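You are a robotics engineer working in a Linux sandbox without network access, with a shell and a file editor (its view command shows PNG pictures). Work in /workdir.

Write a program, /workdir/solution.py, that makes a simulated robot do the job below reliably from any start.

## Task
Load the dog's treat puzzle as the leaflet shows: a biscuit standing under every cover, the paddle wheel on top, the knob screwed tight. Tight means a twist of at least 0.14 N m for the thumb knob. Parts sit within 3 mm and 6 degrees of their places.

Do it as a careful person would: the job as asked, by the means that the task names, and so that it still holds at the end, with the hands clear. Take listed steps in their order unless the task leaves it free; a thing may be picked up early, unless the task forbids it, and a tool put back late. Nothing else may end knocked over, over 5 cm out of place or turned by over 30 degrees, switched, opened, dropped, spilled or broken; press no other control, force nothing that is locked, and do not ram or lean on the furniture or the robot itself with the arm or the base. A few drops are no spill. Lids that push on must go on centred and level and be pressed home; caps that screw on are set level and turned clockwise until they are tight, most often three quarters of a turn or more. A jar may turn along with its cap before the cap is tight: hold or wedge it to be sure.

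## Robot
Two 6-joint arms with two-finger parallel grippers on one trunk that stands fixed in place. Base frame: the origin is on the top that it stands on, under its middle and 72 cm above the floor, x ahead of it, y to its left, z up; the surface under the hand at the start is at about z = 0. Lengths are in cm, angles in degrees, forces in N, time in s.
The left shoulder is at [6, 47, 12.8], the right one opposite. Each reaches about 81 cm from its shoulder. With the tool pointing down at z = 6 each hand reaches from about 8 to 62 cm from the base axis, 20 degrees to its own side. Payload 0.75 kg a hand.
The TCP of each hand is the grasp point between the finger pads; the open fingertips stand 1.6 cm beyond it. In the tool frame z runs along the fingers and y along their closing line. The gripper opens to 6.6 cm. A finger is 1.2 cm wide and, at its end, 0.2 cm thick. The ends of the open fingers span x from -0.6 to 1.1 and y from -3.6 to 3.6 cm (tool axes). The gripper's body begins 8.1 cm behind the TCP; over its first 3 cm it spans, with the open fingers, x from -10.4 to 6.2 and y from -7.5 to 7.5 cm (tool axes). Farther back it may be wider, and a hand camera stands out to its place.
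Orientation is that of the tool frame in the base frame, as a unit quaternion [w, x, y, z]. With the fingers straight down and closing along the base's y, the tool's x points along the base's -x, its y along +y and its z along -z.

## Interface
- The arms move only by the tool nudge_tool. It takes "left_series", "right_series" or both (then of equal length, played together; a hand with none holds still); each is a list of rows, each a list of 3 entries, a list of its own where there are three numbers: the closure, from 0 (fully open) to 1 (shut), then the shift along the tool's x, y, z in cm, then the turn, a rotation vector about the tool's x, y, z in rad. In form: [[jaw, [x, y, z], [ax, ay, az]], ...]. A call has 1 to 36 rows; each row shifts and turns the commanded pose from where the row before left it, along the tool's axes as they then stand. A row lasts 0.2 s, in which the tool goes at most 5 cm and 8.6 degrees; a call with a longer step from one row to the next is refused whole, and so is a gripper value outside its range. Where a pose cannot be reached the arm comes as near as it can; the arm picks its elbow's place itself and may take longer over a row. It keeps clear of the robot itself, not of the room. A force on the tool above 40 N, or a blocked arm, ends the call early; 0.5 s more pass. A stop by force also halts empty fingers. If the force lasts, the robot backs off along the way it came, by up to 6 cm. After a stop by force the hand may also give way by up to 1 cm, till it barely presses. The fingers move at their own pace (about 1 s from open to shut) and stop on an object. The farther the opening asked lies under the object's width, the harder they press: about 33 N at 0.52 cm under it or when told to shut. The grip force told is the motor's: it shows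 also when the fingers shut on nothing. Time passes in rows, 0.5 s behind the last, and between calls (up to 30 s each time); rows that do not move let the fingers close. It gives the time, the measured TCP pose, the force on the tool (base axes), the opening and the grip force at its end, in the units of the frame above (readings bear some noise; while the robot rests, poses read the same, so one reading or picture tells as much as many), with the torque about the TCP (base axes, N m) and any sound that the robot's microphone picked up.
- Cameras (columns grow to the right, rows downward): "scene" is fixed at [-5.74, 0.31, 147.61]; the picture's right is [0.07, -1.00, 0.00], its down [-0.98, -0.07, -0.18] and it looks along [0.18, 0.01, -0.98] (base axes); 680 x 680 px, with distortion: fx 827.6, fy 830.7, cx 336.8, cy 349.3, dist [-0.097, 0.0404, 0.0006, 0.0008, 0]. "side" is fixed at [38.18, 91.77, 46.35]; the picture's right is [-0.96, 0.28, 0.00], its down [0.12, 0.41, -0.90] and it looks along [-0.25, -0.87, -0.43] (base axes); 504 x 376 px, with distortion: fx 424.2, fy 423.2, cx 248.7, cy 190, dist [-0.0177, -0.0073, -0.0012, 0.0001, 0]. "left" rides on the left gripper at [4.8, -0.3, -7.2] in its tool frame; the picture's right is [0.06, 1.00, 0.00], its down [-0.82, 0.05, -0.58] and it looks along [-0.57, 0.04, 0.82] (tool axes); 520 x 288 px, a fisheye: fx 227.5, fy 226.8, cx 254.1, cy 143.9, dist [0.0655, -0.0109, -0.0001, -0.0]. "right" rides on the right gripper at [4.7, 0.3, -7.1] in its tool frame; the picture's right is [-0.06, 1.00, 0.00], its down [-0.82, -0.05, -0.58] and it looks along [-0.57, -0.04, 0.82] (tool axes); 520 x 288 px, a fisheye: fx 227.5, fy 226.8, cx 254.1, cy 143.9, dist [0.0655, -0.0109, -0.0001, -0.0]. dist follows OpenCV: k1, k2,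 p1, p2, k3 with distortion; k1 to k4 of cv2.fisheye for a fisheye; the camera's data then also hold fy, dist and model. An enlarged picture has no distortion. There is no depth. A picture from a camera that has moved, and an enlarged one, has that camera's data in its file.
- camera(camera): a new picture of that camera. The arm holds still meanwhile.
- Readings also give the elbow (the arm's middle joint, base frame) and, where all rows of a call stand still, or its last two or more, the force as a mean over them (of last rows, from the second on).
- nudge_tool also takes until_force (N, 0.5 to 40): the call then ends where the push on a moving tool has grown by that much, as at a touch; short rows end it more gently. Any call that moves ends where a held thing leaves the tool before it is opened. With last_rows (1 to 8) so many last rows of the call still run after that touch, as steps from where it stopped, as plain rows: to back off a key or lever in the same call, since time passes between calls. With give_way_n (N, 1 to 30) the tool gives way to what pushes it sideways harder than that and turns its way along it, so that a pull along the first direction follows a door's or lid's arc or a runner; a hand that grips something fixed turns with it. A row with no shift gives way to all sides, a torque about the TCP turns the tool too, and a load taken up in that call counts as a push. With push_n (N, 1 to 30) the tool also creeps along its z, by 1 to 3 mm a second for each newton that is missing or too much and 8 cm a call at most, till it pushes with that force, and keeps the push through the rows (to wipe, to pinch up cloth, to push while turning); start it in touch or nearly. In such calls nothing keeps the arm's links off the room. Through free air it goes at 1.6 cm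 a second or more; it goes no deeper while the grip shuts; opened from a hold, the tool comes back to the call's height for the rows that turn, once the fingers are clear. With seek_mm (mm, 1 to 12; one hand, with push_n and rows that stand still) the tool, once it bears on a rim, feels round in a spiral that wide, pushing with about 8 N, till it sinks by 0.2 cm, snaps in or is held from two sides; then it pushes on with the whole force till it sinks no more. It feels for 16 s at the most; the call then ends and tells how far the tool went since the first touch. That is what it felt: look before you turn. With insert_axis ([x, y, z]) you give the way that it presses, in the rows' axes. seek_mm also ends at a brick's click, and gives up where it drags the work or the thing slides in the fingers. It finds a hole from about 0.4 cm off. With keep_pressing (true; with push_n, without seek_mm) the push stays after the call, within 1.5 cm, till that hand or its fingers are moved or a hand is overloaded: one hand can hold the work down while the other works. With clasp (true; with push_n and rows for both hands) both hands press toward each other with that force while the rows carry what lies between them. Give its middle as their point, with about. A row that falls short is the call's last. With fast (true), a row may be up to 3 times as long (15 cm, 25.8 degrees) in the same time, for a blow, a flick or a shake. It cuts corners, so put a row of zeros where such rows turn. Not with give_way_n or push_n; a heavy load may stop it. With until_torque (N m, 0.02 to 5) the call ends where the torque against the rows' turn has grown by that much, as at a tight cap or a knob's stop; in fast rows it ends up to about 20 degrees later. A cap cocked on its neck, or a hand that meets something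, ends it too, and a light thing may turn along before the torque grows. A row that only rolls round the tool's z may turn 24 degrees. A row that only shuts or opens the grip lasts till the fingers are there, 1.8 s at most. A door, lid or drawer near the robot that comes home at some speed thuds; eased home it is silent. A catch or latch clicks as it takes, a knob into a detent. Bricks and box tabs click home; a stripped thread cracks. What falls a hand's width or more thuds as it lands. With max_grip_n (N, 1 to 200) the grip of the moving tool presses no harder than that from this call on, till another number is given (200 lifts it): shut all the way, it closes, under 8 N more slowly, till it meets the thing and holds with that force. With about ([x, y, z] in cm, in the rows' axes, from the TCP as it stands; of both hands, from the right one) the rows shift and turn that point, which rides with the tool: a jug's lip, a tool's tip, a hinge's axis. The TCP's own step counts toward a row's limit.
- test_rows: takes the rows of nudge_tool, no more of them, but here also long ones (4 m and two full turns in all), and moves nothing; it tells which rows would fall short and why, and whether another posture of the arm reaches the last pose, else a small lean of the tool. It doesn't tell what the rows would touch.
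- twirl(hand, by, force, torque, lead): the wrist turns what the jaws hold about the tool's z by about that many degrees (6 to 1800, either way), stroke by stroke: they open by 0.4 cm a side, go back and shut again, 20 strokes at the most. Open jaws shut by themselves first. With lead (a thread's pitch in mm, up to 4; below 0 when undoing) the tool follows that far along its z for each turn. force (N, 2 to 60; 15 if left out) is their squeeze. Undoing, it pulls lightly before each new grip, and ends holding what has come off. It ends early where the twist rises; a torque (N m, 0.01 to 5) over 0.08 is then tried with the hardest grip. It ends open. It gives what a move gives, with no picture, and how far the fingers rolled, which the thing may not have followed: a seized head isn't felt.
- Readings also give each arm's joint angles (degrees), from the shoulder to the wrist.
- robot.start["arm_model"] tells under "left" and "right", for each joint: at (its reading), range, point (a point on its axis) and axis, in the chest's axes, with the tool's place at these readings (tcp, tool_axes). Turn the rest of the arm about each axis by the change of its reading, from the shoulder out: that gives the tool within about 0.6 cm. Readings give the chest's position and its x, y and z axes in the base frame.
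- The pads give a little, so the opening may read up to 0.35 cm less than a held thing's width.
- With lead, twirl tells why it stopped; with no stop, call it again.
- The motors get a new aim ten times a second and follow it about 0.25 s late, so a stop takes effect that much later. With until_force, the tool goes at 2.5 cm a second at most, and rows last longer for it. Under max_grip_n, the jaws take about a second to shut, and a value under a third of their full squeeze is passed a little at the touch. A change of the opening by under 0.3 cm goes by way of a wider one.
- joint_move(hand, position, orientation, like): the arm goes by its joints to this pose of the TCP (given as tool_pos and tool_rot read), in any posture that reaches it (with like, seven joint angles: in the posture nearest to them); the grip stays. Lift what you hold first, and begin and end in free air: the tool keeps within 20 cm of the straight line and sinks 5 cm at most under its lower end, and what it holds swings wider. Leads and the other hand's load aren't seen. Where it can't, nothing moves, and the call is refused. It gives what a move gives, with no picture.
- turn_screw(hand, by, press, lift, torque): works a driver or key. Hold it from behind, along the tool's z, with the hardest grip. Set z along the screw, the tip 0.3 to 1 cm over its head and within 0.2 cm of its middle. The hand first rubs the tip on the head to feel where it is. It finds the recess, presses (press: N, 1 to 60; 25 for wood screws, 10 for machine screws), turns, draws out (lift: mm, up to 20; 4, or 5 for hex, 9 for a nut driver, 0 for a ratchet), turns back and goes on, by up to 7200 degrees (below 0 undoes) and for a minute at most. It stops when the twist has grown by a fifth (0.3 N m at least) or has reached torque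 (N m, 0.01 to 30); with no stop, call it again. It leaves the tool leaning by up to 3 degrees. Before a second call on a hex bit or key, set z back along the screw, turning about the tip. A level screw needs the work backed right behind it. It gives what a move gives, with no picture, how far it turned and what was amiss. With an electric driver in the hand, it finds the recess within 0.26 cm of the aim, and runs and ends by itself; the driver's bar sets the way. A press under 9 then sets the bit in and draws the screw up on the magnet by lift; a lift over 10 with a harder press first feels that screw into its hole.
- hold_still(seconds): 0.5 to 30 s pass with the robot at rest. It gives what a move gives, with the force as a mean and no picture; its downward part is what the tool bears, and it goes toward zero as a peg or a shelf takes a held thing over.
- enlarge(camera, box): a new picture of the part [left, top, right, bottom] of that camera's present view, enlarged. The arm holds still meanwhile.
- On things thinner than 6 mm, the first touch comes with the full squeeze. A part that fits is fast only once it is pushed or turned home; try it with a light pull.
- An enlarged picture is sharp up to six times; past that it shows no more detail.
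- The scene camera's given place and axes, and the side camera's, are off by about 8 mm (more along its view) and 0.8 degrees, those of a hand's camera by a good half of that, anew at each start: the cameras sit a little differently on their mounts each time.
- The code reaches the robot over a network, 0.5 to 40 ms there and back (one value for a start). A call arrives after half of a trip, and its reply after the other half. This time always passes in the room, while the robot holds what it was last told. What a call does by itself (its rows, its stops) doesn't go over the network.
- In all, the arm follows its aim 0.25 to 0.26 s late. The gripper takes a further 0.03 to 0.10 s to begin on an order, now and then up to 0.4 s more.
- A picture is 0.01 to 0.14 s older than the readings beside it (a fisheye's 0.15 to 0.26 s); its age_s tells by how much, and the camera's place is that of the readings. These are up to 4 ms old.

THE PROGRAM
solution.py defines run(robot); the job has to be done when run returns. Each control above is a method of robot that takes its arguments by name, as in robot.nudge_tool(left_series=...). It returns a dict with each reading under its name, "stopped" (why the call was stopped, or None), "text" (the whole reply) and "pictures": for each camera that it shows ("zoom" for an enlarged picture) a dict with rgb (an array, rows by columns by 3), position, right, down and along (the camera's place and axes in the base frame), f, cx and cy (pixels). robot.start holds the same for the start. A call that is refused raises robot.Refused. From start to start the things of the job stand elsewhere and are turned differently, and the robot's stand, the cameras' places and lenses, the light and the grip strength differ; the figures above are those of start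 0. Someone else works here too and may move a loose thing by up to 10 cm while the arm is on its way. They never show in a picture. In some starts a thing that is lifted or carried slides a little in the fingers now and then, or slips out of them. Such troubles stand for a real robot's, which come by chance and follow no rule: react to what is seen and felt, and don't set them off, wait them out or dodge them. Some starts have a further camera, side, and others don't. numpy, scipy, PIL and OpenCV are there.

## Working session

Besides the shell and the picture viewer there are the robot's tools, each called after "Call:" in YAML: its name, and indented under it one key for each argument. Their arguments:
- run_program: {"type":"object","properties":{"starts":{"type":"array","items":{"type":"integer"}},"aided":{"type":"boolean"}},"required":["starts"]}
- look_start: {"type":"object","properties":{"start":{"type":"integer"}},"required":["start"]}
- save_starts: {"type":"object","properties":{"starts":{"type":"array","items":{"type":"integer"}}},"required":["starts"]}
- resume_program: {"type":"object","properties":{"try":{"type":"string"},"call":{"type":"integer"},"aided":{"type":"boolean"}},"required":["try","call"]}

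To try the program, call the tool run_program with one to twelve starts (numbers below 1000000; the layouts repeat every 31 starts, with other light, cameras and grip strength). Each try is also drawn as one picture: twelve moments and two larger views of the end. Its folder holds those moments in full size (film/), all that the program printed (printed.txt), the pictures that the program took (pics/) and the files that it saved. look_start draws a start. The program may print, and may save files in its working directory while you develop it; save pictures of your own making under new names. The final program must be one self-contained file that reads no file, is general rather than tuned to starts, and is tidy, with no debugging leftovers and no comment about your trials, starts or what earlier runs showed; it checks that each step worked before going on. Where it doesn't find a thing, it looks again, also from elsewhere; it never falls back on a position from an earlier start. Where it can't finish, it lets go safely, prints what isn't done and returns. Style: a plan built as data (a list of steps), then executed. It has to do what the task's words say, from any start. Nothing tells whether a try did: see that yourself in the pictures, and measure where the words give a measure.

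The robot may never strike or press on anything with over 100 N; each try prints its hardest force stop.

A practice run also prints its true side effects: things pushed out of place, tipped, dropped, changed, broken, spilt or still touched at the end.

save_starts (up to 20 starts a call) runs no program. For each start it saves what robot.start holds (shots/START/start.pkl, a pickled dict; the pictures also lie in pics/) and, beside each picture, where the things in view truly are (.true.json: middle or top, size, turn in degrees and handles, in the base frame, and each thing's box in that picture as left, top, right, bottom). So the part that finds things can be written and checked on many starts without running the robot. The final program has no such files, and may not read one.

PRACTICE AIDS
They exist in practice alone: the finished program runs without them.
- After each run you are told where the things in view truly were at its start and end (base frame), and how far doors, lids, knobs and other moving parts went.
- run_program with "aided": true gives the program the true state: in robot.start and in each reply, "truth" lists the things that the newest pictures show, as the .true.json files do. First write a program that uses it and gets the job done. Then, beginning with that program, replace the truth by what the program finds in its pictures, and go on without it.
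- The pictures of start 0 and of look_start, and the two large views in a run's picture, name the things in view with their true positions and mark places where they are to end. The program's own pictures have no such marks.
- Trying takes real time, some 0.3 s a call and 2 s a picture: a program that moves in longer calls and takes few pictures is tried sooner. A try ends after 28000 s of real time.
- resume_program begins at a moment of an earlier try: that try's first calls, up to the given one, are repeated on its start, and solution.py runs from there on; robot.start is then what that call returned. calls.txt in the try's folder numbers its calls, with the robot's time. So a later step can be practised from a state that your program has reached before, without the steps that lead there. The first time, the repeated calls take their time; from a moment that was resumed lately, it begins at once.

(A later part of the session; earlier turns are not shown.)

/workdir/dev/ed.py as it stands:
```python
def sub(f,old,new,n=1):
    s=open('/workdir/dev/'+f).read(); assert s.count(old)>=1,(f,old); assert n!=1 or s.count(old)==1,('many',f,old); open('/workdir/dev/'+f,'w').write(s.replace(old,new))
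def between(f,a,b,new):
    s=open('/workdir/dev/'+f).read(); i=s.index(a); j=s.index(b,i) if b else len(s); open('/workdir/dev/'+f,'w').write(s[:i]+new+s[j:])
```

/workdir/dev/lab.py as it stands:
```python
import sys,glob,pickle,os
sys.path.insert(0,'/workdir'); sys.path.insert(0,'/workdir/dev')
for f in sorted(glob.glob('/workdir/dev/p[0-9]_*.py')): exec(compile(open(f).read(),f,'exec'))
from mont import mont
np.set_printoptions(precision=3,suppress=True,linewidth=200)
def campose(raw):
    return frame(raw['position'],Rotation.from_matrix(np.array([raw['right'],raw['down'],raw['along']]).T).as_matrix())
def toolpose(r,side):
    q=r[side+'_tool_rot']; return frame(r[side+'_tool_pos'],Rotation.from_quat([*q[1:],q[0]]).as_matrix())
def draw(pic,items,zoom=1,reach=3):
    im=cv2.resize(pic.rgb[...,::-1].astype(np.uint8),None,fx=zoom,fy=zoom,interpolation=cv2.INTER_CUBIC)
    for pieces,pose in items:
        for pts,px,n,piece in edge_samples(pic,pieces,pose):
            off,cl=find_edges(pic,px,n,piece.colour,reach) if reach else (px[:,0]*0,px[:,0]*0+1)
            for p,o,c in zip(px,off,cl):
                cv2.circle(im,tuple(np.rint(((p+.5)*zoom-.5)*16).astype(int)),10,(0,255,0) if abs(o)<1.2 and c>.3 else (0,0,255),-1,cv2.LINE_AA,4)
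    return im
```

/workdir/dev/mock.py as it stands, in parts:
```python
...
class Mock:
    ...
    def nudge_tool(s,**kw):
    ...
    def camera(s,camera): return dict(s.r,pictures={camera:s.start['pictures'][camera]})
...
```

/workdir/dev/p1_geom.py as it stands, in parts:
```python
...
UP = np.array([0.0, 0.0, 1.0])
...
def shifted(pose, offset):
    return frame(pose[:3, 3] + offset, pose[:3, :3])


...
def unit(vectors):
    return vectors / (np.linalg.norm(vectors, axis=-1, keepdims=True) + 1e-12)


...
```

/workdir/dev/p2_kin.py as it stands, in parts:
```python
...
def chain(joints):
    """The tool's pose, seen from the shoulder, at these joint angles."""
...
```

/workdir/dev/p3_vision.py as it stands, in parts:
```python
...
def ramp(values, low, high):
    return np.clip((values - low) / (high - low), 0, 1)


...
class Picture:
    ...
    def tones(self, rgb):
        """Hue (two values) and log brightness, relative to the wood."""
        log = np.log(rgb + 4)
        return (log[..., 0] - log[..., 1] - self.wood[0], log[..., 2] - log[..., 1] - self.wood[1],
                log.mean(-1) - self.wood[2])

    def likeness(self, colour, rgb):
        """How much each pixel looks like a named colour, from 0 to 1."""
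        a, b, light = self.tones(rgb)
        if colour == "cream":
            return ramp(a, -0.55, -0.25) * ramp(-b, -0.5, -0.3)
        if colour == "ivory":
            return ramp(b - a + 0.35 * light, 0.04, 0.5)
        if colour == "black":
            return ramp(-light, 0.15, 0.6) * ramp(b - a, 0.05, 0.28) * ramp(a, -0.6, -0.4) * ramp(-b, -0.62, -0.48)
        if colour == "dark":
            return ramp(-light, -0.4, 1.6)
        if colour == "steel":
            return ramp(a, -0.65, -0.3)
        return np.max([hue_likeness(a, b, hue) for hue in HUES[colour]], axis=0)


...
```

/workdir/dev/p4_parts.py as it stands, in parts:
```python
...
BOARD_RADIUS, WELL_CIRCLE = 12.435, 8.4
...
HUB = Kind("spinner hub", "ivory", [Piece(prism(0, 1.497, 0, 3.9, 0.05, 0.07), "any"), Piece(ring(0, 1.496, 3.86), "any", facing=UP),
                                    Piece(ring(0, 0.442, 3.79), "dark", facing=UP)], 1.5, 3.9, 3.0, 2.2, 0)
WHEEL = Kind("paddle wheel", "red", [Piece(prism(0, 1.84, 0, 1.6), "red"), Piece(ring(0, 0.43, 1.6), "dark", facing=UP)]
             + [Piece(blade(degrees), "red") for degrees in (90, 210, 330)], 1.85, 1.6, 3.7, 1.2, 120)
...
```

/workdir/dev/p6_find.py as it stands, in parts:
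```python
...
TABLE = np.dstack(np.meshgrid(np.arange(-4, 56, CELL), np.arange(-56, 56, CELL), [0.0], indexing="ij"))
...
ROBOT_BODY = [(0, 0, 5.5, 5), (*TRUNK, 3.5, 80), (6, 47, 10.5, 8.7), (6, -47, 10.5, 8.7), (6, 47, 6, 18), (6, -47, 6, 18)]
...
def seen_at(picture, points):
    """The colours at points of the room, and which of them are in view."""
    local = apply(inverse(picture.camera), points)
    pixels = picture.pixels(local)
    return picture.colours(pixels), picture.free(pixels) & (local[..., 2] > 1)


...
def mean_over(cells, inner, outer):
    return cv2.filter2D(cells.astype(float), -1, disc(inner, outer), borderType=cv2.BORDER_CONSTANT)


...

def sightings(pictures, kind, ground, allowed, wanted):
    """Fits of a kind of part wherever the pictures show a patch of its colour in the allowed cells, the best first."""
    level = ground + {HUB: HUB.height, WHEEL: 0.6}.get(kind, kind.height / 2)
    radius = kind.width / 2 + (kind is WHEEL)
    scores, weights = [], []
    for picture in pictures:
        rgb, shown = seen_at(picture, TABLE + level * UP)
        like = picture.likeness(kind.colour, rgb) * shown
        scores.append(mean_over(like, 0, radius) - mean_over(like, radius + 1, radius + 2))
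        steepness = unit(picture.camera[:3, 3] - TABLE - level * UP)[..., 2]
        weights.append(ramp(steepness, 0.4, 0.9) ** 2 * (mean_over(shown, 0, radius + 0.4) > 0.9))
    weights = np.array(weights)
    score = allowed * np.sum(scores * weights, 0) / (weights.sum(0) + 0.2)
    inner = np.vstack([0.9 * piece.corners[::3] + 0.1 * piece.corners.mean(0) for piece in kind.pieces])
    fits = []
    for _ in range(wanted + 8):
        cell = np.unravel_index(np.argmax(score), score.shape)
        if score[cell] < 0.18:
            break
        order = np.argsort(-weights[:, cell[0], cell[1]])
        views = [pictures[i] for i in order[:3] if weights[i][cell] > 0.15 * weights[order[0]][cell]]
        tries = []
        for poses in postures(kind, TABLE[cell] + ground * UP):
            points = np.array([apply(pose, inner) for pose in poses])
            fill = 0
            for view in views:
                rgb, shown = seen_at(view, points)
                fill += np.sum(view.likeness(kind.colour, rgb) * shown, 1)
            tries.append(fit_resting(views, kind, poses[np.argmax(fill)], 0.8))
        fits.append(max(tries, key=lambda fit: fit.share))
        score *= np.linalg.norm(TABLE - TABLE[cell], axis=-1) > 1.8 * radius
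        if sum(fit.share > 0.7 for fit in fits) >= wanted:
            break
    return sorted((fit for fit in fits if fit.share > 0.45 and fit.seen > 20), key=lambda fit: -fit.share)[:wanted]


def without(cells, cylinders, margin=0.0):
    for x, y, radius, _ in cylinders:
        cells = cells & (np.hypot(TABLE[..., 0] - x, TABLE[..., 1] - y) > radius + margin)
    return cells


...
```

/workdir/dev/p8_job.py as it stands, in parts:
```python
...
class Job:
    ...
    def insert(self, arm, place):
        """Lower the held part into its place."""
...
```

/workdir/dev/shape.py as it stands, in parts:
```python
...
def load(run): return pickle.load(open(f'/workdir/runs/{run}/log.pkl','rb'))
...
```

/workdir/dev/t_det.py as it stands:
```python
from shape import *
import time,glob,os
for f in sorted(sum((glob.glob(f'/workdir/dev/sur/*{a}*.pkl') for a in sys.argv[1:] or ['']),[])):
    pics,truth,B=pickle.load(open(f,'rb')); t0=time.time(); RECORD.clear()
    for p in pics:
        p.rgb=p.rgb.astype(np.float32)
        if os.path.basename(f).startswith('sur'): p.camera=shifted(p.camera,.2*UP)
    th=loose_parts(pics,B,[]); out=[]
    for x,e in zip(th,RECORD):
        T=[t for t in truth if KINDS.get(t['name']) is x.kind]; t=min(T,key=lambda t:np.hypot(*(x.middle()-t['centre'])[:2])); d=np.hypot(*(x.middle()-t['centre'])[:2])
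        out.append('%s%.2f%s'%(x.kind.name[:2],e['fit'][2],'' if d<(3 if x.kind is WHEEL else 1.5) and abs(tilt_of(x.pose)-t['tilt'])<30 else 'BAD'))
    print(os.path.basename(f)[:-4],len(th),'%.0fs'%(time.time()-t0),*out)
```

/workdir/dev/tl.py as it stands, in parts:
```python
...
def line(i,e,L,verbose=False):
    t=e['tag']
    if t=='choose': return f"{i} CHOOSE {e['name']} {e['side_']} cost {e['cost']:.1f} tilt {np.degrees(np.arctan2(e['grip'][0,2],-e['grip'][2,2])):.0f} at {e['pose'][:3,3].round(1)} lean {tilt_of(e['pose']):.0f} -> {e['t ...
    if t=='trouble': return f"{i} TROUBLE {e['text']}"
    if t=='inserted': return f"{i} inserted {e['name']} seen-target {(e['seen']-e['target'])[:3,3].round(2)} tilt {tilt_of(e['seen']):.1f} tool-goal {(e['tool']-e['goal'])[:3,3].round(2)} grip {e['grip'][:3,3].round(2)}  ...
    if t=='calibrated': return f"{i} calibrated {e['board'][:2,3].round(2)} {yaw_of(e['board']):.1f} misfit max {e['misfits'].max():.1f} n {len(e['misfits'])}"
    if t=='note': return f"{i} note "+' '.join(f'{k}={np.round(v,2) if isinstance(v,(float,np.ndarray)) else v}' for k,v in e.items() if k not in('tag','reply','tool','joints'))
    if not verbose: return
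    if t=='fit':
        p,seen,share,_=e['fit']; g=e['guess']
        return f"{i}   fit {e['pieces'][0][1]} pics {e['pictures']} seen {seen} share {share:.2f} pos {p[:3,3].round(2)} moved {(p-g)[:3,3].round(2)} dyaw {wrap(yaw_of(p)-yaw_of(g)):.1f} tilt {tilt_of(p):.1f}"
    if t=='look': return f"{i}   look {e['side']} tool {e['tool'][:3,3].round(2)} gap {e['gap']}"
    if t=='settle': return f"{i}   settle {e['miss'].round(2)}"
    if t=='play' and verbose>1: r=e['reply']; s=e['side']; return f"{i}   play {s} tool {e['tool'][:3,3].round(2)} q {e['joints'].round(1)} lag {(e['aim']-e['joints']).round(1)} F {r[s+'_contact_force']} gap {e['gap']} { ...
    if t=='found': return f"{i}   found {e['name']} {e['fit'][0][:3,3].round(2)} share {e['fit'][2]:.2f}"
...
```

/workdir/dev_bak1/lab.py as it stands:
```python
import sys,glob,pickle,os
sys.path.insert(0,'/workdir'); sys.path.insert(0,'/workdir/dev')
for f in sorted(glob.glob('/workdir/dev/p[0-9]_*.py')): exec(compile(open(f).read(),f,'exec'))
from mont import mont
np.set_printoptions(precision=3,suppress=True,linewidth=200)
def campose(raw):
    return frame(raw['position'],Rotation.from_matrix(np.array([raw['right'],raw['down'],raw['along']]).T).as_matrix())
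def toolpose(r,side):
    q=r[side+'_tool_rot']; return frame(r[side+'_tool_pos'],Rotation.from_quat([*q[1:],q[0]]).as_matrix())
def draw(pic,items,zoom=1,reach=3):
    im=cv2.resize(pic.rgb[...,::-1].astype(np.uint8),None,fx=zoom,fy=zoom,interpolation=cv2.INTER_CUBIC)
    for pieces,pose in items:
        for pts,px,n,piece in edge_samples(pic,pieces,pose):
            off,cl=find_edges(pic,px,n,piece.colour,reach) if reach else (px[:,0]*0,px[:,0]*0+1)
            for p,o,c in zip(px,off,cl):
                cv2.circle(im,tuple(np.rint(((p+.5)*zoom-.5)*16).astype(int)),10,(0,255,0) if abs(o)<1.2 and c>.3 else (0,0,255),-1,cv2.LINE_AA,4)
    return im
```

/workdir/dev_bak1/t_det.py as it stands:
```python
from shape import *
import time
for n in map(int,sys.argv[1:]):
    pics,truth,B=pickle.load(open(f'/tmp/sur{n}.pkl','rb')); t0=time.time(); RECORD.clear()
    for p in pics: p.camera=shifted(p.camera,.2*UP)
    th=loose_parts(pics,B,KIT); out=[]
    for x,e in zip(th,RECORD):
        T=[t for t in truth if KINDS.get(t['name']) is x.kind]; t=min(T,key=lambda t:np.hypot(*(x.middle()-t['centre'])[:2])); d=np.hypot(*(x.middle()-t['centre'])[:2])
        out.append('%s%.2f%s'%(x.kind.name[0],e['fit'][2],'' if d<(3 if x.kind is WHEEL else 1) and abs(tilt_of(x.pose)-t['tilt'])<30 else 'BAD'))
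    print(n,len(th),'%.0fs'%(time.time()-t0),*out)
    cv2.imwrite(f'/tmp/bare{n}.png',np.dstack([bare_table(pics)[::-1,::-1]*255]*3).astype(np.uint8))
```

```bash
cd /workdir/dev; export OMP_NUM_THREADS=1 OPENBLAS_NUM_THREADS=1; cat > v.py <<'E'
from shape import *
import glob,os
ims=[];lab=[]
for f in sorted(glob.glob('/workdir/dev/sur/*.pkl')):
    pics,truth,B=pickle.load(open(f,'rb'))
    for p in pics:
        p.rgb=p.rgb.astype(np.float32)
        if os.path.basename(f).startswith('sur'): p.camera=shifted(p.camera,.2*UP)
    t=[t for t in truth if 'hub' in t['name']][0]; c=np.array(t['centre'])
    level=3.9; radius=1.5; S=[];W=[];V=[]
    for p in pics:
        rgb,shown=seen_at(p,TABLE+level*UP); a,b,l=p.tones(rgb)
        V.append([[mean_over(x*shown,0,radius),mean_over(x*shown,radius+1,radius+2)] for x in (b-a,l,a+b)])
        st=unit(p.camera[:3,3]-TABLE-level*UP)[...,2]; W.append(ramp(st,.4,.9)**2*(mean_over(shown,0,radius+.4)>.9))
    V=np.array(V);W=np.array(W); M=np.sum(V*W[:,None,None],0)/(W.sum(0)+1e-3)
    near=np.linalg.norm((TABLE-c)[...,:2],axis=-1)<1.5
    sc=(M[0,0]-M[0,1]+.35*(M[1,0]-M[1,1])); cell=np.unravel_index(np.argmax(sc*near),sc.shape)
    free=without(TABLE[...,0]<53,ROBOT_BODY,.3)&(np.linalg.norm(TABLE-B[:3,3],axis=-1)>BOARD_RADIUS)
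    s=sc*free*W.sum(0)/(W.sum(0)+.2); pk=[]
    for _ in range(5):
        k=np.unravel_index(np.argmax(s),s.shape); pk.append('(%.0f,%.0f)%.2f'%(*TABLE[k][:2],s[k])); s*=np.linalg.norm(TABLE-TABLE[k],axis=-1)>2.7
    print(os.path.basename(f)[:-4],c[:2],t['tilt'],'W%.1f'%W.sum(0)[cell],'b-a',M[0,:][(slice(None),)+cell].round(2),'light',M[1][(slice(None),)+cell].round(2),'sc %.2f'%sc[cell],*pk)
E
python3 v.py
```

```text
015_start0 [46.7  6.6] 0 W1.8 b-a [0.21 0.09] light [0.4  0.14] sc 0.21 (12,-22)1.00 (43,-22)0.96 (40,31)0.39 (45,26)0.31 (26,14)0.31
015_start1 [ 15.4 -32.1] 0 W2.6 b-a [ 0.12 -0.26] light [ 0.05 -0.31] sc 0.50 (28,-35)1.13 (14,-17)1.08 (16,-32)0.47 (47,24)0.37 (40,28)0.35
015_start5 [ 17.1 -37.4] 0 W3.6 b-a [ 0.13 -0.01] light [ 0.08 -0.38] sc 0.30 (15,-11)1.19 (29,-24)1.08 (42,26)0.43 (47,22)0.35 (44,29)0.33
015_start9 [ 42.8 -26.3] 0 W2.2 b-a [0.21 0.06] light [0.28 0.  ] sc 0.25 (34,-22)1.02 (26,-48)1.02 (35,-15)0.38 (30,-40)0.35 (46,25)0.34
016_start10 [ 44.  -16.8] 0 W3.1 b-a [0.22 0.04] light [ 0.3  -0.02] sc 0.29 (24,-35)1.18 (24,-27)1.08 (28,-14)0.43 (40,-28)0.37 (36,28)0.35
016_start2 [ 26.9 -42.1] 0 W3.4 b-a [ 0.15 -0.02] light [ 0.01 -0.27] sc 0.27 (14,-15)1.17 (19,-46)0.99 (41,31)0.40 (50,-30)0.36 (36,33)0.36
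016_start4 [ 17.8 -14.4] 0 W3.5 b-a [ 0.14 -0.03] light [ 0.12 -0.09] sc 0.24 (24,-36)1.15 (36,-39)1.06 (39,25)0.33 (33,19)0.31 (30,-17)0.30
016_start6 [  7.5 -17.8] 0 W2.6 b-a [ 0.1  -0.08] light [ 0.09 -0.15] sc 0.26 (20,-32)1.05 (37,-38)1.04 (39,30)0.39 (45,27)0.37 (40,32)0.35
016_start7 [ 47.2 -23.9] 0 W2.2 b-a [0.35 0.17] light [0.5  0.13] sc 0.30 (26,-33)1.14 (31,-24)0.96 (46,25)0.41 (42,29)0.36 (43,20)0.29
016_start8 [ 26.1 -28.4] 0 W2.0 b-a [0.18 0.04] light [ 0.18 -0.04] sc 0.22 (24,-18)1.01 (34,-17)0.93 (41,32)0.41 (46,27)0.35 (42,34)0.33
sur0 [46.7  6.6] 0 W1.8 b-a [0.21 0.09] light [0.39 0.13] sc 0.21 (13,-22)1.00 (43,-22)0.96 (40,31)0.39 (26,14)0.31 (32,15)0.31
sur14 [ 24.5 -43.9] 0 W2.1 b-a [ 0.14 -0.01] light [ 0.08 -0.16] sc 0.23 (38,-46)1.09 (21,-51)0.90 (41,-39)0.39 (46,18)0.36 (42,-36)0.35
sur16 [ 39. -24.] 0 W2.6 b-a [0.18 0.02] light [ 0.12 -0.1 ] sc 0.24 (28,-36)1.09 (10,-19)1.05 (39,32)0.38 (11,-16)0.36 (44,27)0.32
sur17 [43.9  4.3] 0 W3.3 b-a [0.19 0.14] light [ 0.15 -0.03] sc 0.12 (36,-24)1.01 (30,-50)0.92 (37,28)0.34 (50,-30)0.31 (48,-42)0.30
sur19 [ 45.8 -24.5] 0 W2.4 b-a [0.18 0.05] light [ 0.04 -0.29] sc 0.25 (25,-24)1.03 (38,-20)0.97 (41,27)0.40 (46,23)0.33 (42,30)0.32
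sur2 [ 26.9 -42.1] 0 W3.4 b-a [ 0.15 -0.02] light [ 0.01 -0.27] sc 0.27 (14,-15)1.17 (19,-46)0.99 (41,31)0.41 (50,-30)0.37 (36,33)0.36
sur5 [ 17.1 -37.4] 0 W3.6 b-a [ 0.12 -0.01] light [ 0.04 -0.38] sc 0.28 (15,-11)1.20 (29,-24)1.07 (41,26)0.43 (47,22)0.35 (44,30)0.34
sur7 [ 47.2 -23.9] 0 W2.2 b-a [0.35 0.17] light [0.51 0.13] sc 0.31 (26,-33)1.14 (30,-24)0.96 (46,25)0.42 (42,29)0.37 (42,21)0.30
```

```bash
cd /workdir/dev; export OMP_NUM_THREADS=1 OPENBLAS_NUM_THREADS=1; cat > v.py <<'E'
from shape import *
import glob,os
F={'old':lambda w:ramp(w,.04,.24),'mix':lambda w:.7*ramp(w,.04,.24)+.3*ramp(w,.24,.5),'mix0':lambda w:.7*ramp(w,.0,.2)+.3*ramp(w,.2,.5)}
for f in sorted(glob.glob('/workdir/dev/sur/*.pkl')):
    if os.path.basename(f)[:-4] in('sur0','sur2','sur5','sur7'): continue
    pics,truth,B=pickle.load(open(f,'rb'))
    for p in pics:
        p.rgb=p.rgb.astype(np.float32)
        if os.path.basename(f).startswith('sur'): p.camera=shifted(p.camera,.2*UP)
    t=[t for t in truth if 'hub' in t['name']][0]; c=np.array(t['centre'])
    free=without(TABLE[...,0]<53,ROBOT_BODY,.3)&(np.linalg.norm(TABLE-B[:3,3],axis=-1)>BOARD_RADIUS)
    free=without(free,[(*q['centre'][:2],2.8,0) for q in truth if 'cover' in q['name'] or 'knob' in q['name']])
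    level=3.9; radius=1.5; S={k:[] for k in list(F)+['rel','hole']};W=[]
    for p in pics:
        rgb,shown=seen_at(p,TABLE+level*UP); a,b,l=p.tones(rgb); w=b-a+.35*l
        for k,g in F.items(): x=g(w)*shown; S[k].append(mean_over(x,0,radius)-mean_over(x,radius+1,radius+2))
        loc=cv2.medianBlur(np.clip(w*shown*255,0,255).astype(np.uint8),25)/255
        x=ramp(w-np.minimum(loc,.25),.04,.2)*shown; S['rel'].append(mean_over(x,0,radius)-mean_over(x,radius+1,radius+2))
        S['hole'].append(mean_over(x,0.5,radius)-1.5*mean_over(x,radius+.6,radius+2))
        st=unit(p.camera[:3,3]-TABLE-level*UP)[...,2]; W.append(ramp(st,.4,.9)**2*(mean_over(shown,0,radius+.4)>.9))
    W=np.array(W); out=[]
    for k in S:
        s=free*np.sum(np.array(S[k])*W,0)/(W.sum(0)+.2); best=None
        for n in range(30):
            j=np.unravel_index(np.argmax(s),s.shape); hit=np.hypot(*(TABLE[j]-c)[:2])<1.6
            if hit: out.append('%s #%d %.2f'%(k,n,s[j]))
            elif best is None: best=s[j]
            s*=np.linalg.norm(TABLE-TABLE[j],axis=-1)>2.7
            if hit and best is not None: out[-1]+='/%.2f'%best; break
            if hit: j=np.argmax(s); out[-1]+='/%.2f'%s.max(); break
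        else: out.append(k+' none')
    print(os.path.basename(f)[:-4].ljust(12),' | '.join(out))
E
python3 v.py
```

```text
015_start0   old #5 0.41/0.51 | mix #3 0.39/0.51 | mix0 #6 0.33/0.45 | rel #0 0.62/0.60 | hole #0 0.63/0.45
015_start1   old #0 0.68/0.43 | mix #0 0.48/0.38 | mix0 #0 0.55/0.39 | rel #0 0.74/0.51 | hole #0 0.78/0.33
015_start5   old #0 0.68/0.47 | mix #0 0.48/0.39 | mix0 #0 0.56/0.38 | rel #0 0.75/0.48 | hole #0 0.81/0.41
015_start9   old #0 0.61/0.49 | mix #0 0.52/0.47 | mix0 #1 0.45/0.49 | rel #0 0.76/0.51 | hole #0 0.83/0.38
016_start10  old #0 0.73/0.46 | mix #0 0.63/0.45 | mix0 #0 0.59/0.44 | rel #0 0.78/0.52 | hole #0 0.80/0.37
016_start2   old #0 0.56/0.55 | mix #1 0.40/0.45 | mix0 #0 0.48/0.45 | rel #0 0.64/0.59 | hole #0 0.68/0.40
016_start4   old #0 0.74/0.49 | mix #0 0.53/0.47 | mix0 #0 0.57/0.44 | rel #0 0.77/0.55 | hole #0 0.82/0.43
016_start6   old #0 0.50/0.48 | mix #6 0.35/0.48 | mix0 #0 0.47/0.45 | rel #0 0.62/0.52 | hole #0 0.67/0.37
016_start7   old #28 0.26/0.45 | mix #5 0.34/0.44 | mix0 #11 0.31/0.43 | rel #0 0.66/0.51 | hole #0 0.62/0.38
016_start8   old #0 0.67/0.58 | mix #0 0.52/0.49 | mix0 #0 0.50/0.48 | rel #0 0.74/0.58 | hole #0 0.79/0.45
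sur14        old #0 0.69/0.59 | mix #2 0.49/0.60 | mix0 #1 0.55/0.60 | rel #0 0.74/0.59 | hole #0 0.78/0.48
sur16        old #0 0.73/0.54 | mix #0 0.60/0.48 | mix0 #0 0.58/0.48 | rel #0 0.75/0.61 | hole #0 0.80/0.47
sur17        old #2 0.44/0.53 | mix #16 0.31/0.51 | mix0 #15 0.31/0.51 | rel #7 0.40/0.54 | hole #2 0.32/0.40
sur19        old #0 0.69/0.50 | mix #0 0.53/0.48 | mix0 #0 0.53/0.46 | rel #0 0.72/0.52 | hole #0 0.76/0.37
```

```bash
cd /workdir/dev; export OMP_NUM_THREADS=1 OPENBLAS_NUM_THREADS=1; cat > /tmp/e2.py <<'E'
import sys; sys.path.insert(0,'/workdir/dev')
from ed import *
sub('p3_vision.py','0.35 * light, 0.04, 0.5)','0.35 * light, 0, 1)')
between('p6_find.py','def sightings','    weights = np.array(weights)','''def patches(picture, kind, level, radius):
    """How much each table cell, raised to a level, looks like the middle of such a part, and which cells are in view."""
    rgb, shown = seen_at(picture, TABLE + level * UP)
    like = picture.likeness(kind.colour, rgb) * shown
    if kind is not HUB:
        return mean_over(like, 0, radius) - mean_over(like, radius + 1, radius + 2), shown
    # The table's sheen is as pale as the hub in the shade, so the hub is told by being paler than what is round it.
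    sheen = cv2.medianBlur((255 * like).astype(np.uint8), 25) / 255
    like = ramp(like - np.minimum(sheen, 0.25), 0.04, 0.2)
    return mean_over(like, 0.5, radius) - 1.5 * mean_over(like, radius + 0.6, radius + 2), shown


def sightings(pictures, kind, ground, allowed, wanted):
    """Fits of a kind of part wherever the pictures show a patch of its colour in the allowed cells, the best first."""
    level = ground + {HUB: HUB.height, WHEEL: 0.6}.get(kind, kind.height / 2)
    radius = kind.width / 2 + (kind is WHEEL)
    scores, weights = [], []
    for picture in pictures:
        score, shown = patches(picture, kind, level, radius)
        steepness = unit(picture.camera[:3, 3] - TABLE - level * UP)[..., 2]
        scores.append(score)
        weights.append(ramp(steepness, 0.4, 0.9) ** 2 * (mean_over(shown, 0, radius + 0.4) > 0.9))
''')
sub('p6_find.py','range(wanted + 8)','range(wanted + 12)')
sub('p6_find.py','score[cell] < 0.18','score[cell] < 0.15')
sub('p6_find.py','if fit.share > 0.45 and fit.seen > 20','if fit.share > 0.55 and fit.seen > 20')
E
python3 /tmp/e2.py; (python3 t_det.py 015_ 016_start1 016_start2 016_start4  > /tmp/o1 & python3 t_det.py start6 start7 start8 sur14 sur16 sur17 sur19 > /tmp/o2; wait); cat /tmp/o1 /tmp/o2 | awk '{print $1,$2,$3,$12,$13,$18}'; grep -c BAD /tmp/o1 /tmp/o2
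```

```text
015_start0 15 10s sp0.88 bi0.99 bi0.84
015_start1 15 10s sp0.92 bi0.96 bi0.84
015_start5 15 10s sp0.98 bi0.91 bi0.77
015_start9 15 10s sp0.90 bi0.98 bi0.86
016_start10 15 11s sp0.81 bi0.99 bi0.90
016_start2 15 11s sp0.96 bi0.98 bi0.81
016_start4 15 13s sp0.93 bi1.00 bi0.77
016_start6 15 10s sp0.94 bi1.00 bi0.78
016_start7 15 10s sp0.90 bi0.95 bi0.70
016_start8 15 10s sp0.87 bi0.93 bi0.77
sur14 15 10s sp0.97 bi0.98 bi0.76
sur16 15 11s sp0.87 bi1.00 bi0.84
sur17 15 10s sp0.82 bi0.97 bi0.78
sur19 15 12s sp0.92 bi0.99 bi0.78
/tmp/o1:0
/tmp/o2:0
```

```bash
cd /workdir/dev; export OMP_NUM_THREADS=1 OPENBLAS_NUM_THREADS=1; python3 tl.py 016_start7 975 994 2 | cut -c1-230; for r in 016_start7 016_start6 016_start2 016_start8 016_start10 016_start4; do echo == $r; python3 tl.py $r | grep -E "inserted (bisc|spin|padd|thum)|relay True" | cut -c1-130 | sed 's/inserted //;s/seen-target//;s/tool-goal//'; done
```

```text
975   fit any pics [916, 895, 891] seen 45 share 0.16 pos [ 37.17 -10.62   2.  ] moved [-0.03  0.18 -0.  ] dyaw 0.0 tilt 0.0
976   fit any pics [916, 895, 891] seen 45 share 0.20 pos [ 39.24 -11.5    3.44] moved [ 0.21 -0.03 -0.06] dyaw -179.6 tilt 90.0
977   fit any pics [893, 891, 899] seen 100 share 0.32 pos [20.88  2.47  1.95] moved [ 0.08 -0.33 -0.05] dyaw 0.0 tilt 0.0
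978   fit any pics [893, 891, 899] seen 98 share 0.47 pos [20.57  0.77  3.55] moved [-0.23 -0.08  0.05] dyaw 90.2 tilt 90.0
979   found spinner hub [20.57  0.77  3.55] share 0.47
980 CHOOSE spinner hub left cost 54.6 tilt -58 at [20.6  0.8  3.5] lean 90 -> [12.  20.8] relay True
981   play left tool [20.62  1.39  7.85] q [-77.   55.   35.8  10.3 118.8  23.2] lag [ 0.4 -1.6  1.6 -1.  -0.5 -0.4] F [-0.5, 1.9, 3.1] gap 6.61   t 698
982   look left tool [20.62  1.39  7.85] gap 6.61
983   fit any pics [982] seen 56 share 0.25 pos [20.61  0.69  3.53] moved [ 0.04 -0.09 -0.02] dyaw -11.4 tilt 90.0
984 TROUBLE the spinner hub is no longer where it was
985   play left tool [21.04  0.78 10.67] q [-77.1  57.2  25.8  12.2 125.   24.9] lag [ 63.1 -70.2  72.2 -12.2 -30.  -38.9] F [-3.6, 21.9, -5.2] gap 6.61   t 699
986 TROUBLE the left arm's move was cut short (out of reach)
987   play left tool [20.95  1.13 10.96] q [-77.   56.3  27.2  12.1 125.2  25.2] lag [ 63.  -69.3  70.8 -12.1 -30.2 -39.2] F [3.1, -16.8, -1.7] gap 6.61   t 700
988 TROUBLE the left arm's move was cut short (out of reach)
989   play left tool [20.9   1.66 12.89] q [-77.1  53.3  29.1  12.5 125.6  25.4] lag [ 63.1 -66.3  68.9 -12.5 -30.6 -39.4] F [5.0, -17.3, -0.3] gap 6.61   t 700
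990 TROUBLE the left arm's move was cut short (out of reach)
991   play left tool [33.55 41.37 26.84] q [-11.8 -13.9  97.   -1.5  96.3 -11.2] lag [-2.2  0.9  1.   1.5 -1.3 -2.8] F [0.6, -0.6, 3.6] gap 6.61   t 704
992   play left tool [27.58 35.97 23.65] q [-26.6  -3.7  97.4  -2.5 114.2 -33.5] lag [-0.4  1.7  0.6  0.5 -1.2 -0.5] F [1.2, 0.8, 2.1] gap 6.61   t 706
993   look left tool [27.58 35.97 23.65] gap 6.61
== 016_start7
179 biscuit  [-0.03 -0.01  0.06] tilt 0.5  [-0.06  0.09  0.01] grip [ 0.08 -0.01  2.75] t 97
215 biscuit  [0.12 0.03 0.04] tilt 0.2  [ 0.06 -0.01  0.06] grip [ 0.44 -0.01  2.96] t 128
252 biscuit  [-0.05  0.23  0.06] tilt 2.9  [0.03 0.11 0.08] grip [0.17 0.02 3.02] t 158
283 biscuit  [ 0.19 -0.08  0.12] tilt 0.4  [ 0.09 -0.05  0.12] grip [-0.45  0.02  2.87] t 184
315 biscuit  [0.08 0.05 1.04] tilt 0.1  [0.01 0.14 1.02] grip [-0.01 -0.    1.9 ] t 216
351 biscuit  [0.16 0.08 0.39] tilt 0.1  [0.05 0.08 0.37] grip [-1.03  0.02  2.46] t 251
980 CHOOSE spinner hub left cost 54.6 tilt -58 at [20.6  0.8  3.5] lean 90 -> [12.  20.8] relay True
== 016_start6
157 biscuit  [-0.07  0.04  0.29] tilt 0.2  [-0.05  0.04  0.29] grip [ 0.58 -0.01  2.72] t 105
196 biscuit  [0.01 0.09 0.02] tilt 0.2  [-0.   -0.01  0.05] grip [0.45 0.01 3.37] t 137
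228 biscuit  [0.11 0.16 0.05] tilt 0.8  [0.14 0.16 0.08] grip [0.54 0.02 3.06] t 164
263 biscuit  [0.01 0.07 0.32] tilt 0.6  [0.06 0.01 0.32] grip [0.15 0.01 3.18] t 194
300 biscuit  [-0.06  0.04  0.22] tilt 0.5  [-0.03 -0.07  0.24] grip [-0.35  0.01  2.94] t 226
337 biscuit  [0.01 0.18 0.07] tilt 0.2  [0.02 0.07 0.01] grip [-1.3   0.01  2.28] t 258
714 spinner hub  [0.   0.05 0.02] tilt 0.4  [0.   0.   0.25] grip [0.65 0.   3.51] t 583
753 paddle wheel  [0.1  0.01 0.17] tilt 0.3  [ 0.07 -0.09  0.17] grip [0.06 0.   2.15] t 621
761 CHOOSE thumb knob right cost 2.9 tilt 24 at [ 20.6 -48.1  -0.1] lean 0 -> [ 31.2 -33.6] relay True
814 thumb knob  [-0.03 -0.12  0.47] tilt 1.1  [-0.   -0.14  0.44] grip [ 0.13 -0.    2.24] t 680
== 016_start2
149 biscuit  [ 0.07 -0.01  0.01] tilt 0.2  [ 0.02 -0.09  0.01] grip [0.47 0.01 3.08] t 92
186 biscuit  [0.   0.09 0.02] tilt 0.2  [-0.    0.01  0.02] grip [0.28 0.01 3.16] t 121
218 biscuit  [-0.09  0.11  0.19] tilt 0.4  [-0.08  0.11  0.13] grip [0.26 0.   2.91] t 150
250 biscuit  [0.09 0.02 0.13] tilt 0.5  [ 0.05 -0.05  0.1 ] grip [0.61 0.01 3.08] t 179
281 biscuit  [0.1  0.05 0.26] tilt 0.1  [0.08 0.   0.23] grip [-0.27  0.02  2.81] t 204
314 biscuit  [0.04 0.13 0.21] tilt 1.1  [-0.04  0.07  0.23] grip [1.93 0.   2.02] t 232
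577 spinner hub  [-0.05  0.02  0.49] tilt 0.3  [-0.06 -0.01  0.45] grip [ 0.43 -0.    3.12] t 458
622 paddle wheel  [0.02 0.11 0.27] tilt 0.1  [0.03 0.04 0.26] grip [0.43 0.01 2.28] t 498
660 thumb knob  [-0.08 -0.02  0.45] tilt 0.8  [-0.04  0.02  0.38] grip [0.08 0.01 2.03] t 532
== 016_start8
148 biscuit  [ 0.1  -0.1   0.06] tilt 0.2  [ 0.08 -0.08  0.05] grip [0.48 0.01 3.18] t 95
183 biscuit  [0.02 0.   0.03] tilt 0.6  [ 0.06  0.01 -0.03] grip [0.61 0.01 3.22] t 123
216 biscuit  [ 0.07 -0.02  0.05] tilt 0.4  [0.07 0.02 0.01] grip [0.3  0.02 3.07] t 150
258 biscuit  [-0.23 -0.05  0.53] tilt 0.2  [-0.16 -0.03  0.47] grip [0.32 0.15 2.86] t 189
292 biscuit  [ 0.2  -0.05  0.01] tilt 1.0  [0.16 0.01 0.07] grip [0.66 0.01 3.1 ] t 217
325 biscuit  [-0.04 -0.    0.11] tilt 0.2  [ 0.01 -0.    0.13] grip [-0.66 -0.    2.7 ] t 247
654 spinner hub  [0.07 0.27 0.37] tilt 1.2  [0.12 0.21 0.26] grip [0.45 0.17 3.07] t 535
695 paddle wheel  [-0.04  0.05  0.19] tilt 0.5  [-0.02  0.05  0.13] grip [0.1  0.01 2.13] t 578
731 thumb knob  [-0.04  0.06  0.61] tilt 0.6  [0.05 0.04 0.31] grip [-0.11  0.12  2.28] t 608
757 thumb knob  [0.03 0.31 0.51] tilt 1.6  [0.04 0.26 0.54] grip [-0.14  0.12  2.35] t 628
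== 016_start10
153 biscuit  [-0.02 -0.    0.04] tilt 0.3  [0.01 0.04 0.06] grip [0.42 0.01 3.09] t 97
186 biscuit  [-0.04 -0.01  0.08] tilt 0.0  [-0.01  0.01  0.09] grip [ 0.58 -0.    3.11] t 122
215 biscuit  [-0.06  0.07  0.08] tilt 0.2  [-0.05  0.09  0.08] grip [0.38 0.02 3.13] t 144
250 biscuit  [0.04 0.04 0.08] tilt 0.5  [0.05 0.1  0.06] grip [0.68 0.   2.96] t 172
288 biscuit  [-0.13  0.06  0.1 ] tilt 0.8  [-0.03  0.04  0.06] grip [ 0.57 -0.01  2.81] t 207
320 biscuit  [ 0.02 -0.01 -0.14] tilt 3.2  [ 0.05 -0.06  0.09] grip [-0.02  0.02  3.03] t 237
557 spinner hub  [-0.08 -0.11  0.09] tilt 0.7  [ 0.01 -0.13  0.09] grip [-0.05 -0.01  3.36] t 450
594 paddle wheel  [0.01 0.07 0.11] tilt 0.9  [0.05 0.09 0.09] grip [0.37 0.03 2.09] t 485
628 thumb knob  [-0.04 -0.    0.42] tilt 0.6  [ 0.07 -0.01  0.44] grip [ 0.1  -0.01  2.01] t 515
== 016_start4
149 biscuit  [-0.07  0.    0.09] tilt 0.5  [-0.08 -0.02  0.06] grip [ 0.47 -0.01  2.99] t 93
182 biscuit  [-0.06  0.05  0.3 ] tilt 0.3  [-0.07 -0.02  0.32] grip [ 0.18 -0.01  2.66] t 118
228 biscuit  [-0.    0.16  0.13] tilt 0.4  [0.03 0.11 0.1 ] grip [0.27 0.01 2.97] t 158
359 biscuit  [-0.04  0.06  0.02] tilt 0.6  [-0.01 -0.01  0.03] grip [0.43 0.01 3.05] t 267
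402 biscuit  [ 0.07 -0.06  0.28] tilt 1.4  [ 0.02 -0.14  0.31] grip [-0.18  0.01  3.01] t 304
448 biscuit  [-0.09  0.11  0.24] tilt 0.5  [-0.05 -0.    0.22] grip [0.17 0.   3.  ] t 352
709 spinner hub  [-0.03  0.03  0.13] tilt 1.3  [-0.02  0.04  0.12] grip [ 0.47 -0.02  3.21] t 580
743 paddle wheel  [0.04 0.08 2.37] tilt 3.4  [0.04 0.01 2.35] grip [0.82 0.01 1.95] t 609
757 paddle wheel  [ 0.28 -0.32  2.49] tilt 0.5  [ 0.26 -0.3   2.49] grip [0.84 0.01 1.95] t 618
775 paddle wheel  [ 0.05 -0.    2.37] tilt 1.1  [ 0.07 -0.02  2.34] grip [0.87 0.01 1.94] t 630
802 paddle wheel  [0.08 0.03 0.19] tilt 1.3  [ 0.08 -0.    0.18] grip [0.87 0.02 1.95] t 652
810 CHOOSE thumb knob right cost 3.1 tilt 32 at [ 12.7 -32.8  -0.1] lean 0 -> [ 28.  -33.6] relay True
853 thumb knob  [0.33 0.28 0.17] tilt 6.1  [0.13 0.17 0.51] grip [-0.17 -0.05  2.36] t 701
```

```bash
cd /workdir; cat > solution.py <<'E'
import numpy as np
from scipy.spatial.transform import Rotation
def run(robot):
    def tr(r=None):
        T=robot.camera(camera="right")["truth"]
        return [(t["name"][:5],t["centre"],t["tilt"],t["foot_top_z"]) for t in T if "round" in t["name"] or "board" in t["name"]]
    def go(rows,**kw): return robot.nudge_tool(right_series=rows,**kw)
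    r=robot.start; w,x,y,z=r["right_tool_rot"]; R=Rotation.from_quat([x,y,z,w]).as_matrix(); d=R.T@[0,0,-1]
    print(tr())
    r=go([[0,(d*0.45).tolist(),[0,0,0]]]*9); print(r["right_tool_pos"])
    r=go([[1,[0,0,0],[0,0,0]]],max_grip_n=30); print(r["right_tool_pos"],r["right_finger_gap"],tr())
    for k in range(6):
        r=go([[1,(-d*0.35).tolist(),[0,0,0]]]*2)
        print(k,r["right_tool_pos"],r["right_contact_force"],r["stopped"],tr())
E
```

```text
(no output)
```

Call:
resume_program:
  try: "016_start7"
  call: 273
  aided: true

```text
start 7: the program ran to its end; ended at 404 s after 16 calls; force stops 0; side effects: tp cover0 is still touched; picture: runs/019_start7/film.png
truly, at the start (base frame, cm): treat puzzle board middle [31.0, -2.5, 4.2], turned -95.0 degrees; dog biscuit middle [20.8, 37.6, 1.3], turned 12.0 degrees; round cover middle [30.1, -24.1, 1.8], turned -61.0 degrees; dog biscuit middle [13.2, 15.0, 1.3], turned 136.0 degrees; square cover middle [40.8, -44.7, 1.8], turned 152.0 degrees; dog biscuit middle [33.1, 24.5, 0.9], turned 96.0 degrees; hexagonal cover middle [14.2, -31.4, 1.8], turned 169.0 degrees; dog biscuit middle [49.1, 9.2, 1.3], turned 146.0 degrees; round cover middle [24.6, -33.6, 1.8], turned -94.0 degrees; dog biscuit middle [48.2, -0.6, 1.3], turned 64.0 degrees; square cover middle [38.1, -25.4, 1.8], turned -169.0 degrees; dog biscuit middle [10.8, 4.5, 1.3], turned -53.0 degrees; hexagonal cover middle [31.3, -39.6, 1.8], turned 118.0 degrees; spinner hub middle [47.2, -23.9, 2.0], turned 179.0 degrees; paddle wheel middle [42.6, 24.2, 0.8], turned 91.0 degrees; thumb knob middle [13.4, -18.9, 1.0], turned 99.0 degrees
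truly, at the end (base frame, cm): treat puzzle board middle [30.9, -2.5, 4.2], turned -95.0 degrees; dog biscuit middle [31.6, 6.0, 3.3], turned -6.0 degrees; round cover middle [31.5, 5.8, 8.1], turned -50.0 degrees; dog biscuit middle [23.5, -6.1, 3.3], turned 147.0 degrees; square cover middle [40.8, -44.7, 1.8], turned 152.0 degrees; dog biscuit middle [24.1, 2.4, 3.3], turned -168.0 degrees; hexagonal cover middle [14.2, -31.4, 1.8], turned 169.0 degrees; round cover middle [30.2, -10.9, 3.8], turned -83.0 degrees; square cover middle [37.9, -7.3, 3.8], turned -94.0 degrees; hexagonal cover middle [38.5, 1.2, 3.8], turned 146.0 degrees; spinner hub middle [47.2, -23.9, 2.0], turned 179.0 degrees; paddle wheel middle [42.6, 24.2, 0.8], turned 91.0 degrees; thumb knob middle [13.4, -18.9, 1.0], turned 99.0 degrees; biscuit plate middle [25.5, 22.3, 0.4], turned -90.0 degrees; leaflet middle [62.1, 19.8, 13.3], turned 90.0 degrees; leaflet middle [63.2, -24.8, 13.3], turned -89.0 degrees
[('treat', [31.0, -2.5, 4.2], 0, [0.0, 8.4]), ('round', [31.7, 6.0, 4.1], 5, [2.1, 6.0]), ('round', [30.2, -10.8, 3.8], 0, [2.0, 5.5])]
[32.47, 5.77, 4.72]
[32.66, 5.66, 4.64] 3.98 [('treat', [31.0, -2.5, 4.2], 0, [0.0, 8.4]), ('round', [31.8, 6.0, 4.1], 5, [2.1, 6.0]), ('round', [30.2, -10.8, 3.8], 0, [2.0, 5.5])]
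0 [32.58, 5.65, 5.08] [-0.6, -2.1, -3.7] None [('treat', [30.9, -2.5, 4.2], 0, [0.0, 8.4]), ('round', [31.7, 6.0, 4.5], 5, [2.5, 6.5]), ('round', [30.2, -10.9, 3.8], 0, [2.0, 5.5])]
1 [32.54, 5.57, 5.89] [-3.4, -7.9, -2.1] None [('treat', [30.9, -2.5, 4.2], 0, [0.0, 8.4]), ('round', [31.6, 5.9, 5.3], 6, [3.3, 7.3]), ('round', [30.2, -10.9, 3.8], 0, [2.0, 5.5])]
2 [32.49, 5.6, 6.69] [-4.3, -7.7, -3.0] None [('treat', [30.9, -2.5, 4.2], 0, [0.0, 8.4]), ('round', [31.6, 5.9, 6.1], 6, [4.1, 8.1]), ('round', [30.2, -10.9, 3.8], 0, [2.0, 5.5])]
3 [32.43, 5.5, 7.02] [-1.6, -4.3, -3.9] None [('treat', [30.9, -2.5, 4.2], 0, [0.0, 8.4]), ('round', [31.5, 5.8, 6.4], 6, [4.4, 8.4]), ('round', [30.2, -10.9, 3.8], 0, [2.0, 5.5])]
4 [32.42, 5.58, 8.02] [-3.3, -7.2, -3.9] None [('treat', [30.9, -2.5, 4.2], 0, [0.0, 8.4]), ('round', [31.5, 5.9, 7.4], 6, [5.5, 9.4]), ('round', [30.2, -10.9, 3.8], 0, [2.0, 5.5])]
5 [32.39, 5.52, 8.7] [-3.4, -6.9, -3.7] None [('treat', [30.9, -2.5, 4.2], 0, [0.0, 8.4]), ('round', [31.5, 5.8, 8.1], 6, [6.1, 10.1]), ('round', [30.2, -10.9, 3.8], 0, [2.0, 5.5])]
```

```bash
cd /workdir/dev; export OMP_NUM_THREADS=1 OPENBLAS_NUM_THREADS=1; cat > v.py <<'E'
from shape import *
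old=[];new=[];dr=[]
for run in ['016_start%d'%n for n in (2,4,6,7,8,10)]:
    L=load(run); ev=[e for e in L if e['tag'] in('play','settle')]
    for i,e in enumerate(ev):
        if e['tag']=='settle' and ev[i-2]['tag']=='play':
            mv,first=ev[i-2],ev[i-1]
            lagm=mv['aim']-mv['joints']; lag1=first['aim']-first['joints']
            d=np.zeros(6); d[1:3]=(lagm-lag1)[1:3]
            new.append((chain(first['joints']+d)-chain(first['joints']))[:3,3]); old.append(e['miss'])
old=np.array(old);new=np.array(new)
for n,a in(('old',old),('new',new)): print(n,len(a),'z pct',np.percentile(a[:,2],[0,1,5,50,95,100]).round(2),'xy',np.percentile(np.hypot(*a[:,:2].T),[50,95,100]).round(2))
E
python3 v.py
```

```text
old 215 z pct [-1.07 -0.87 -0.7  -0.03  0.38  0.67] xy [0.24 0.6  0.83]
new 215 z pct [-0.79 -0.6  -0.27  0.01  0.3   0.85] xy [0.16 0.54 2.63]
```

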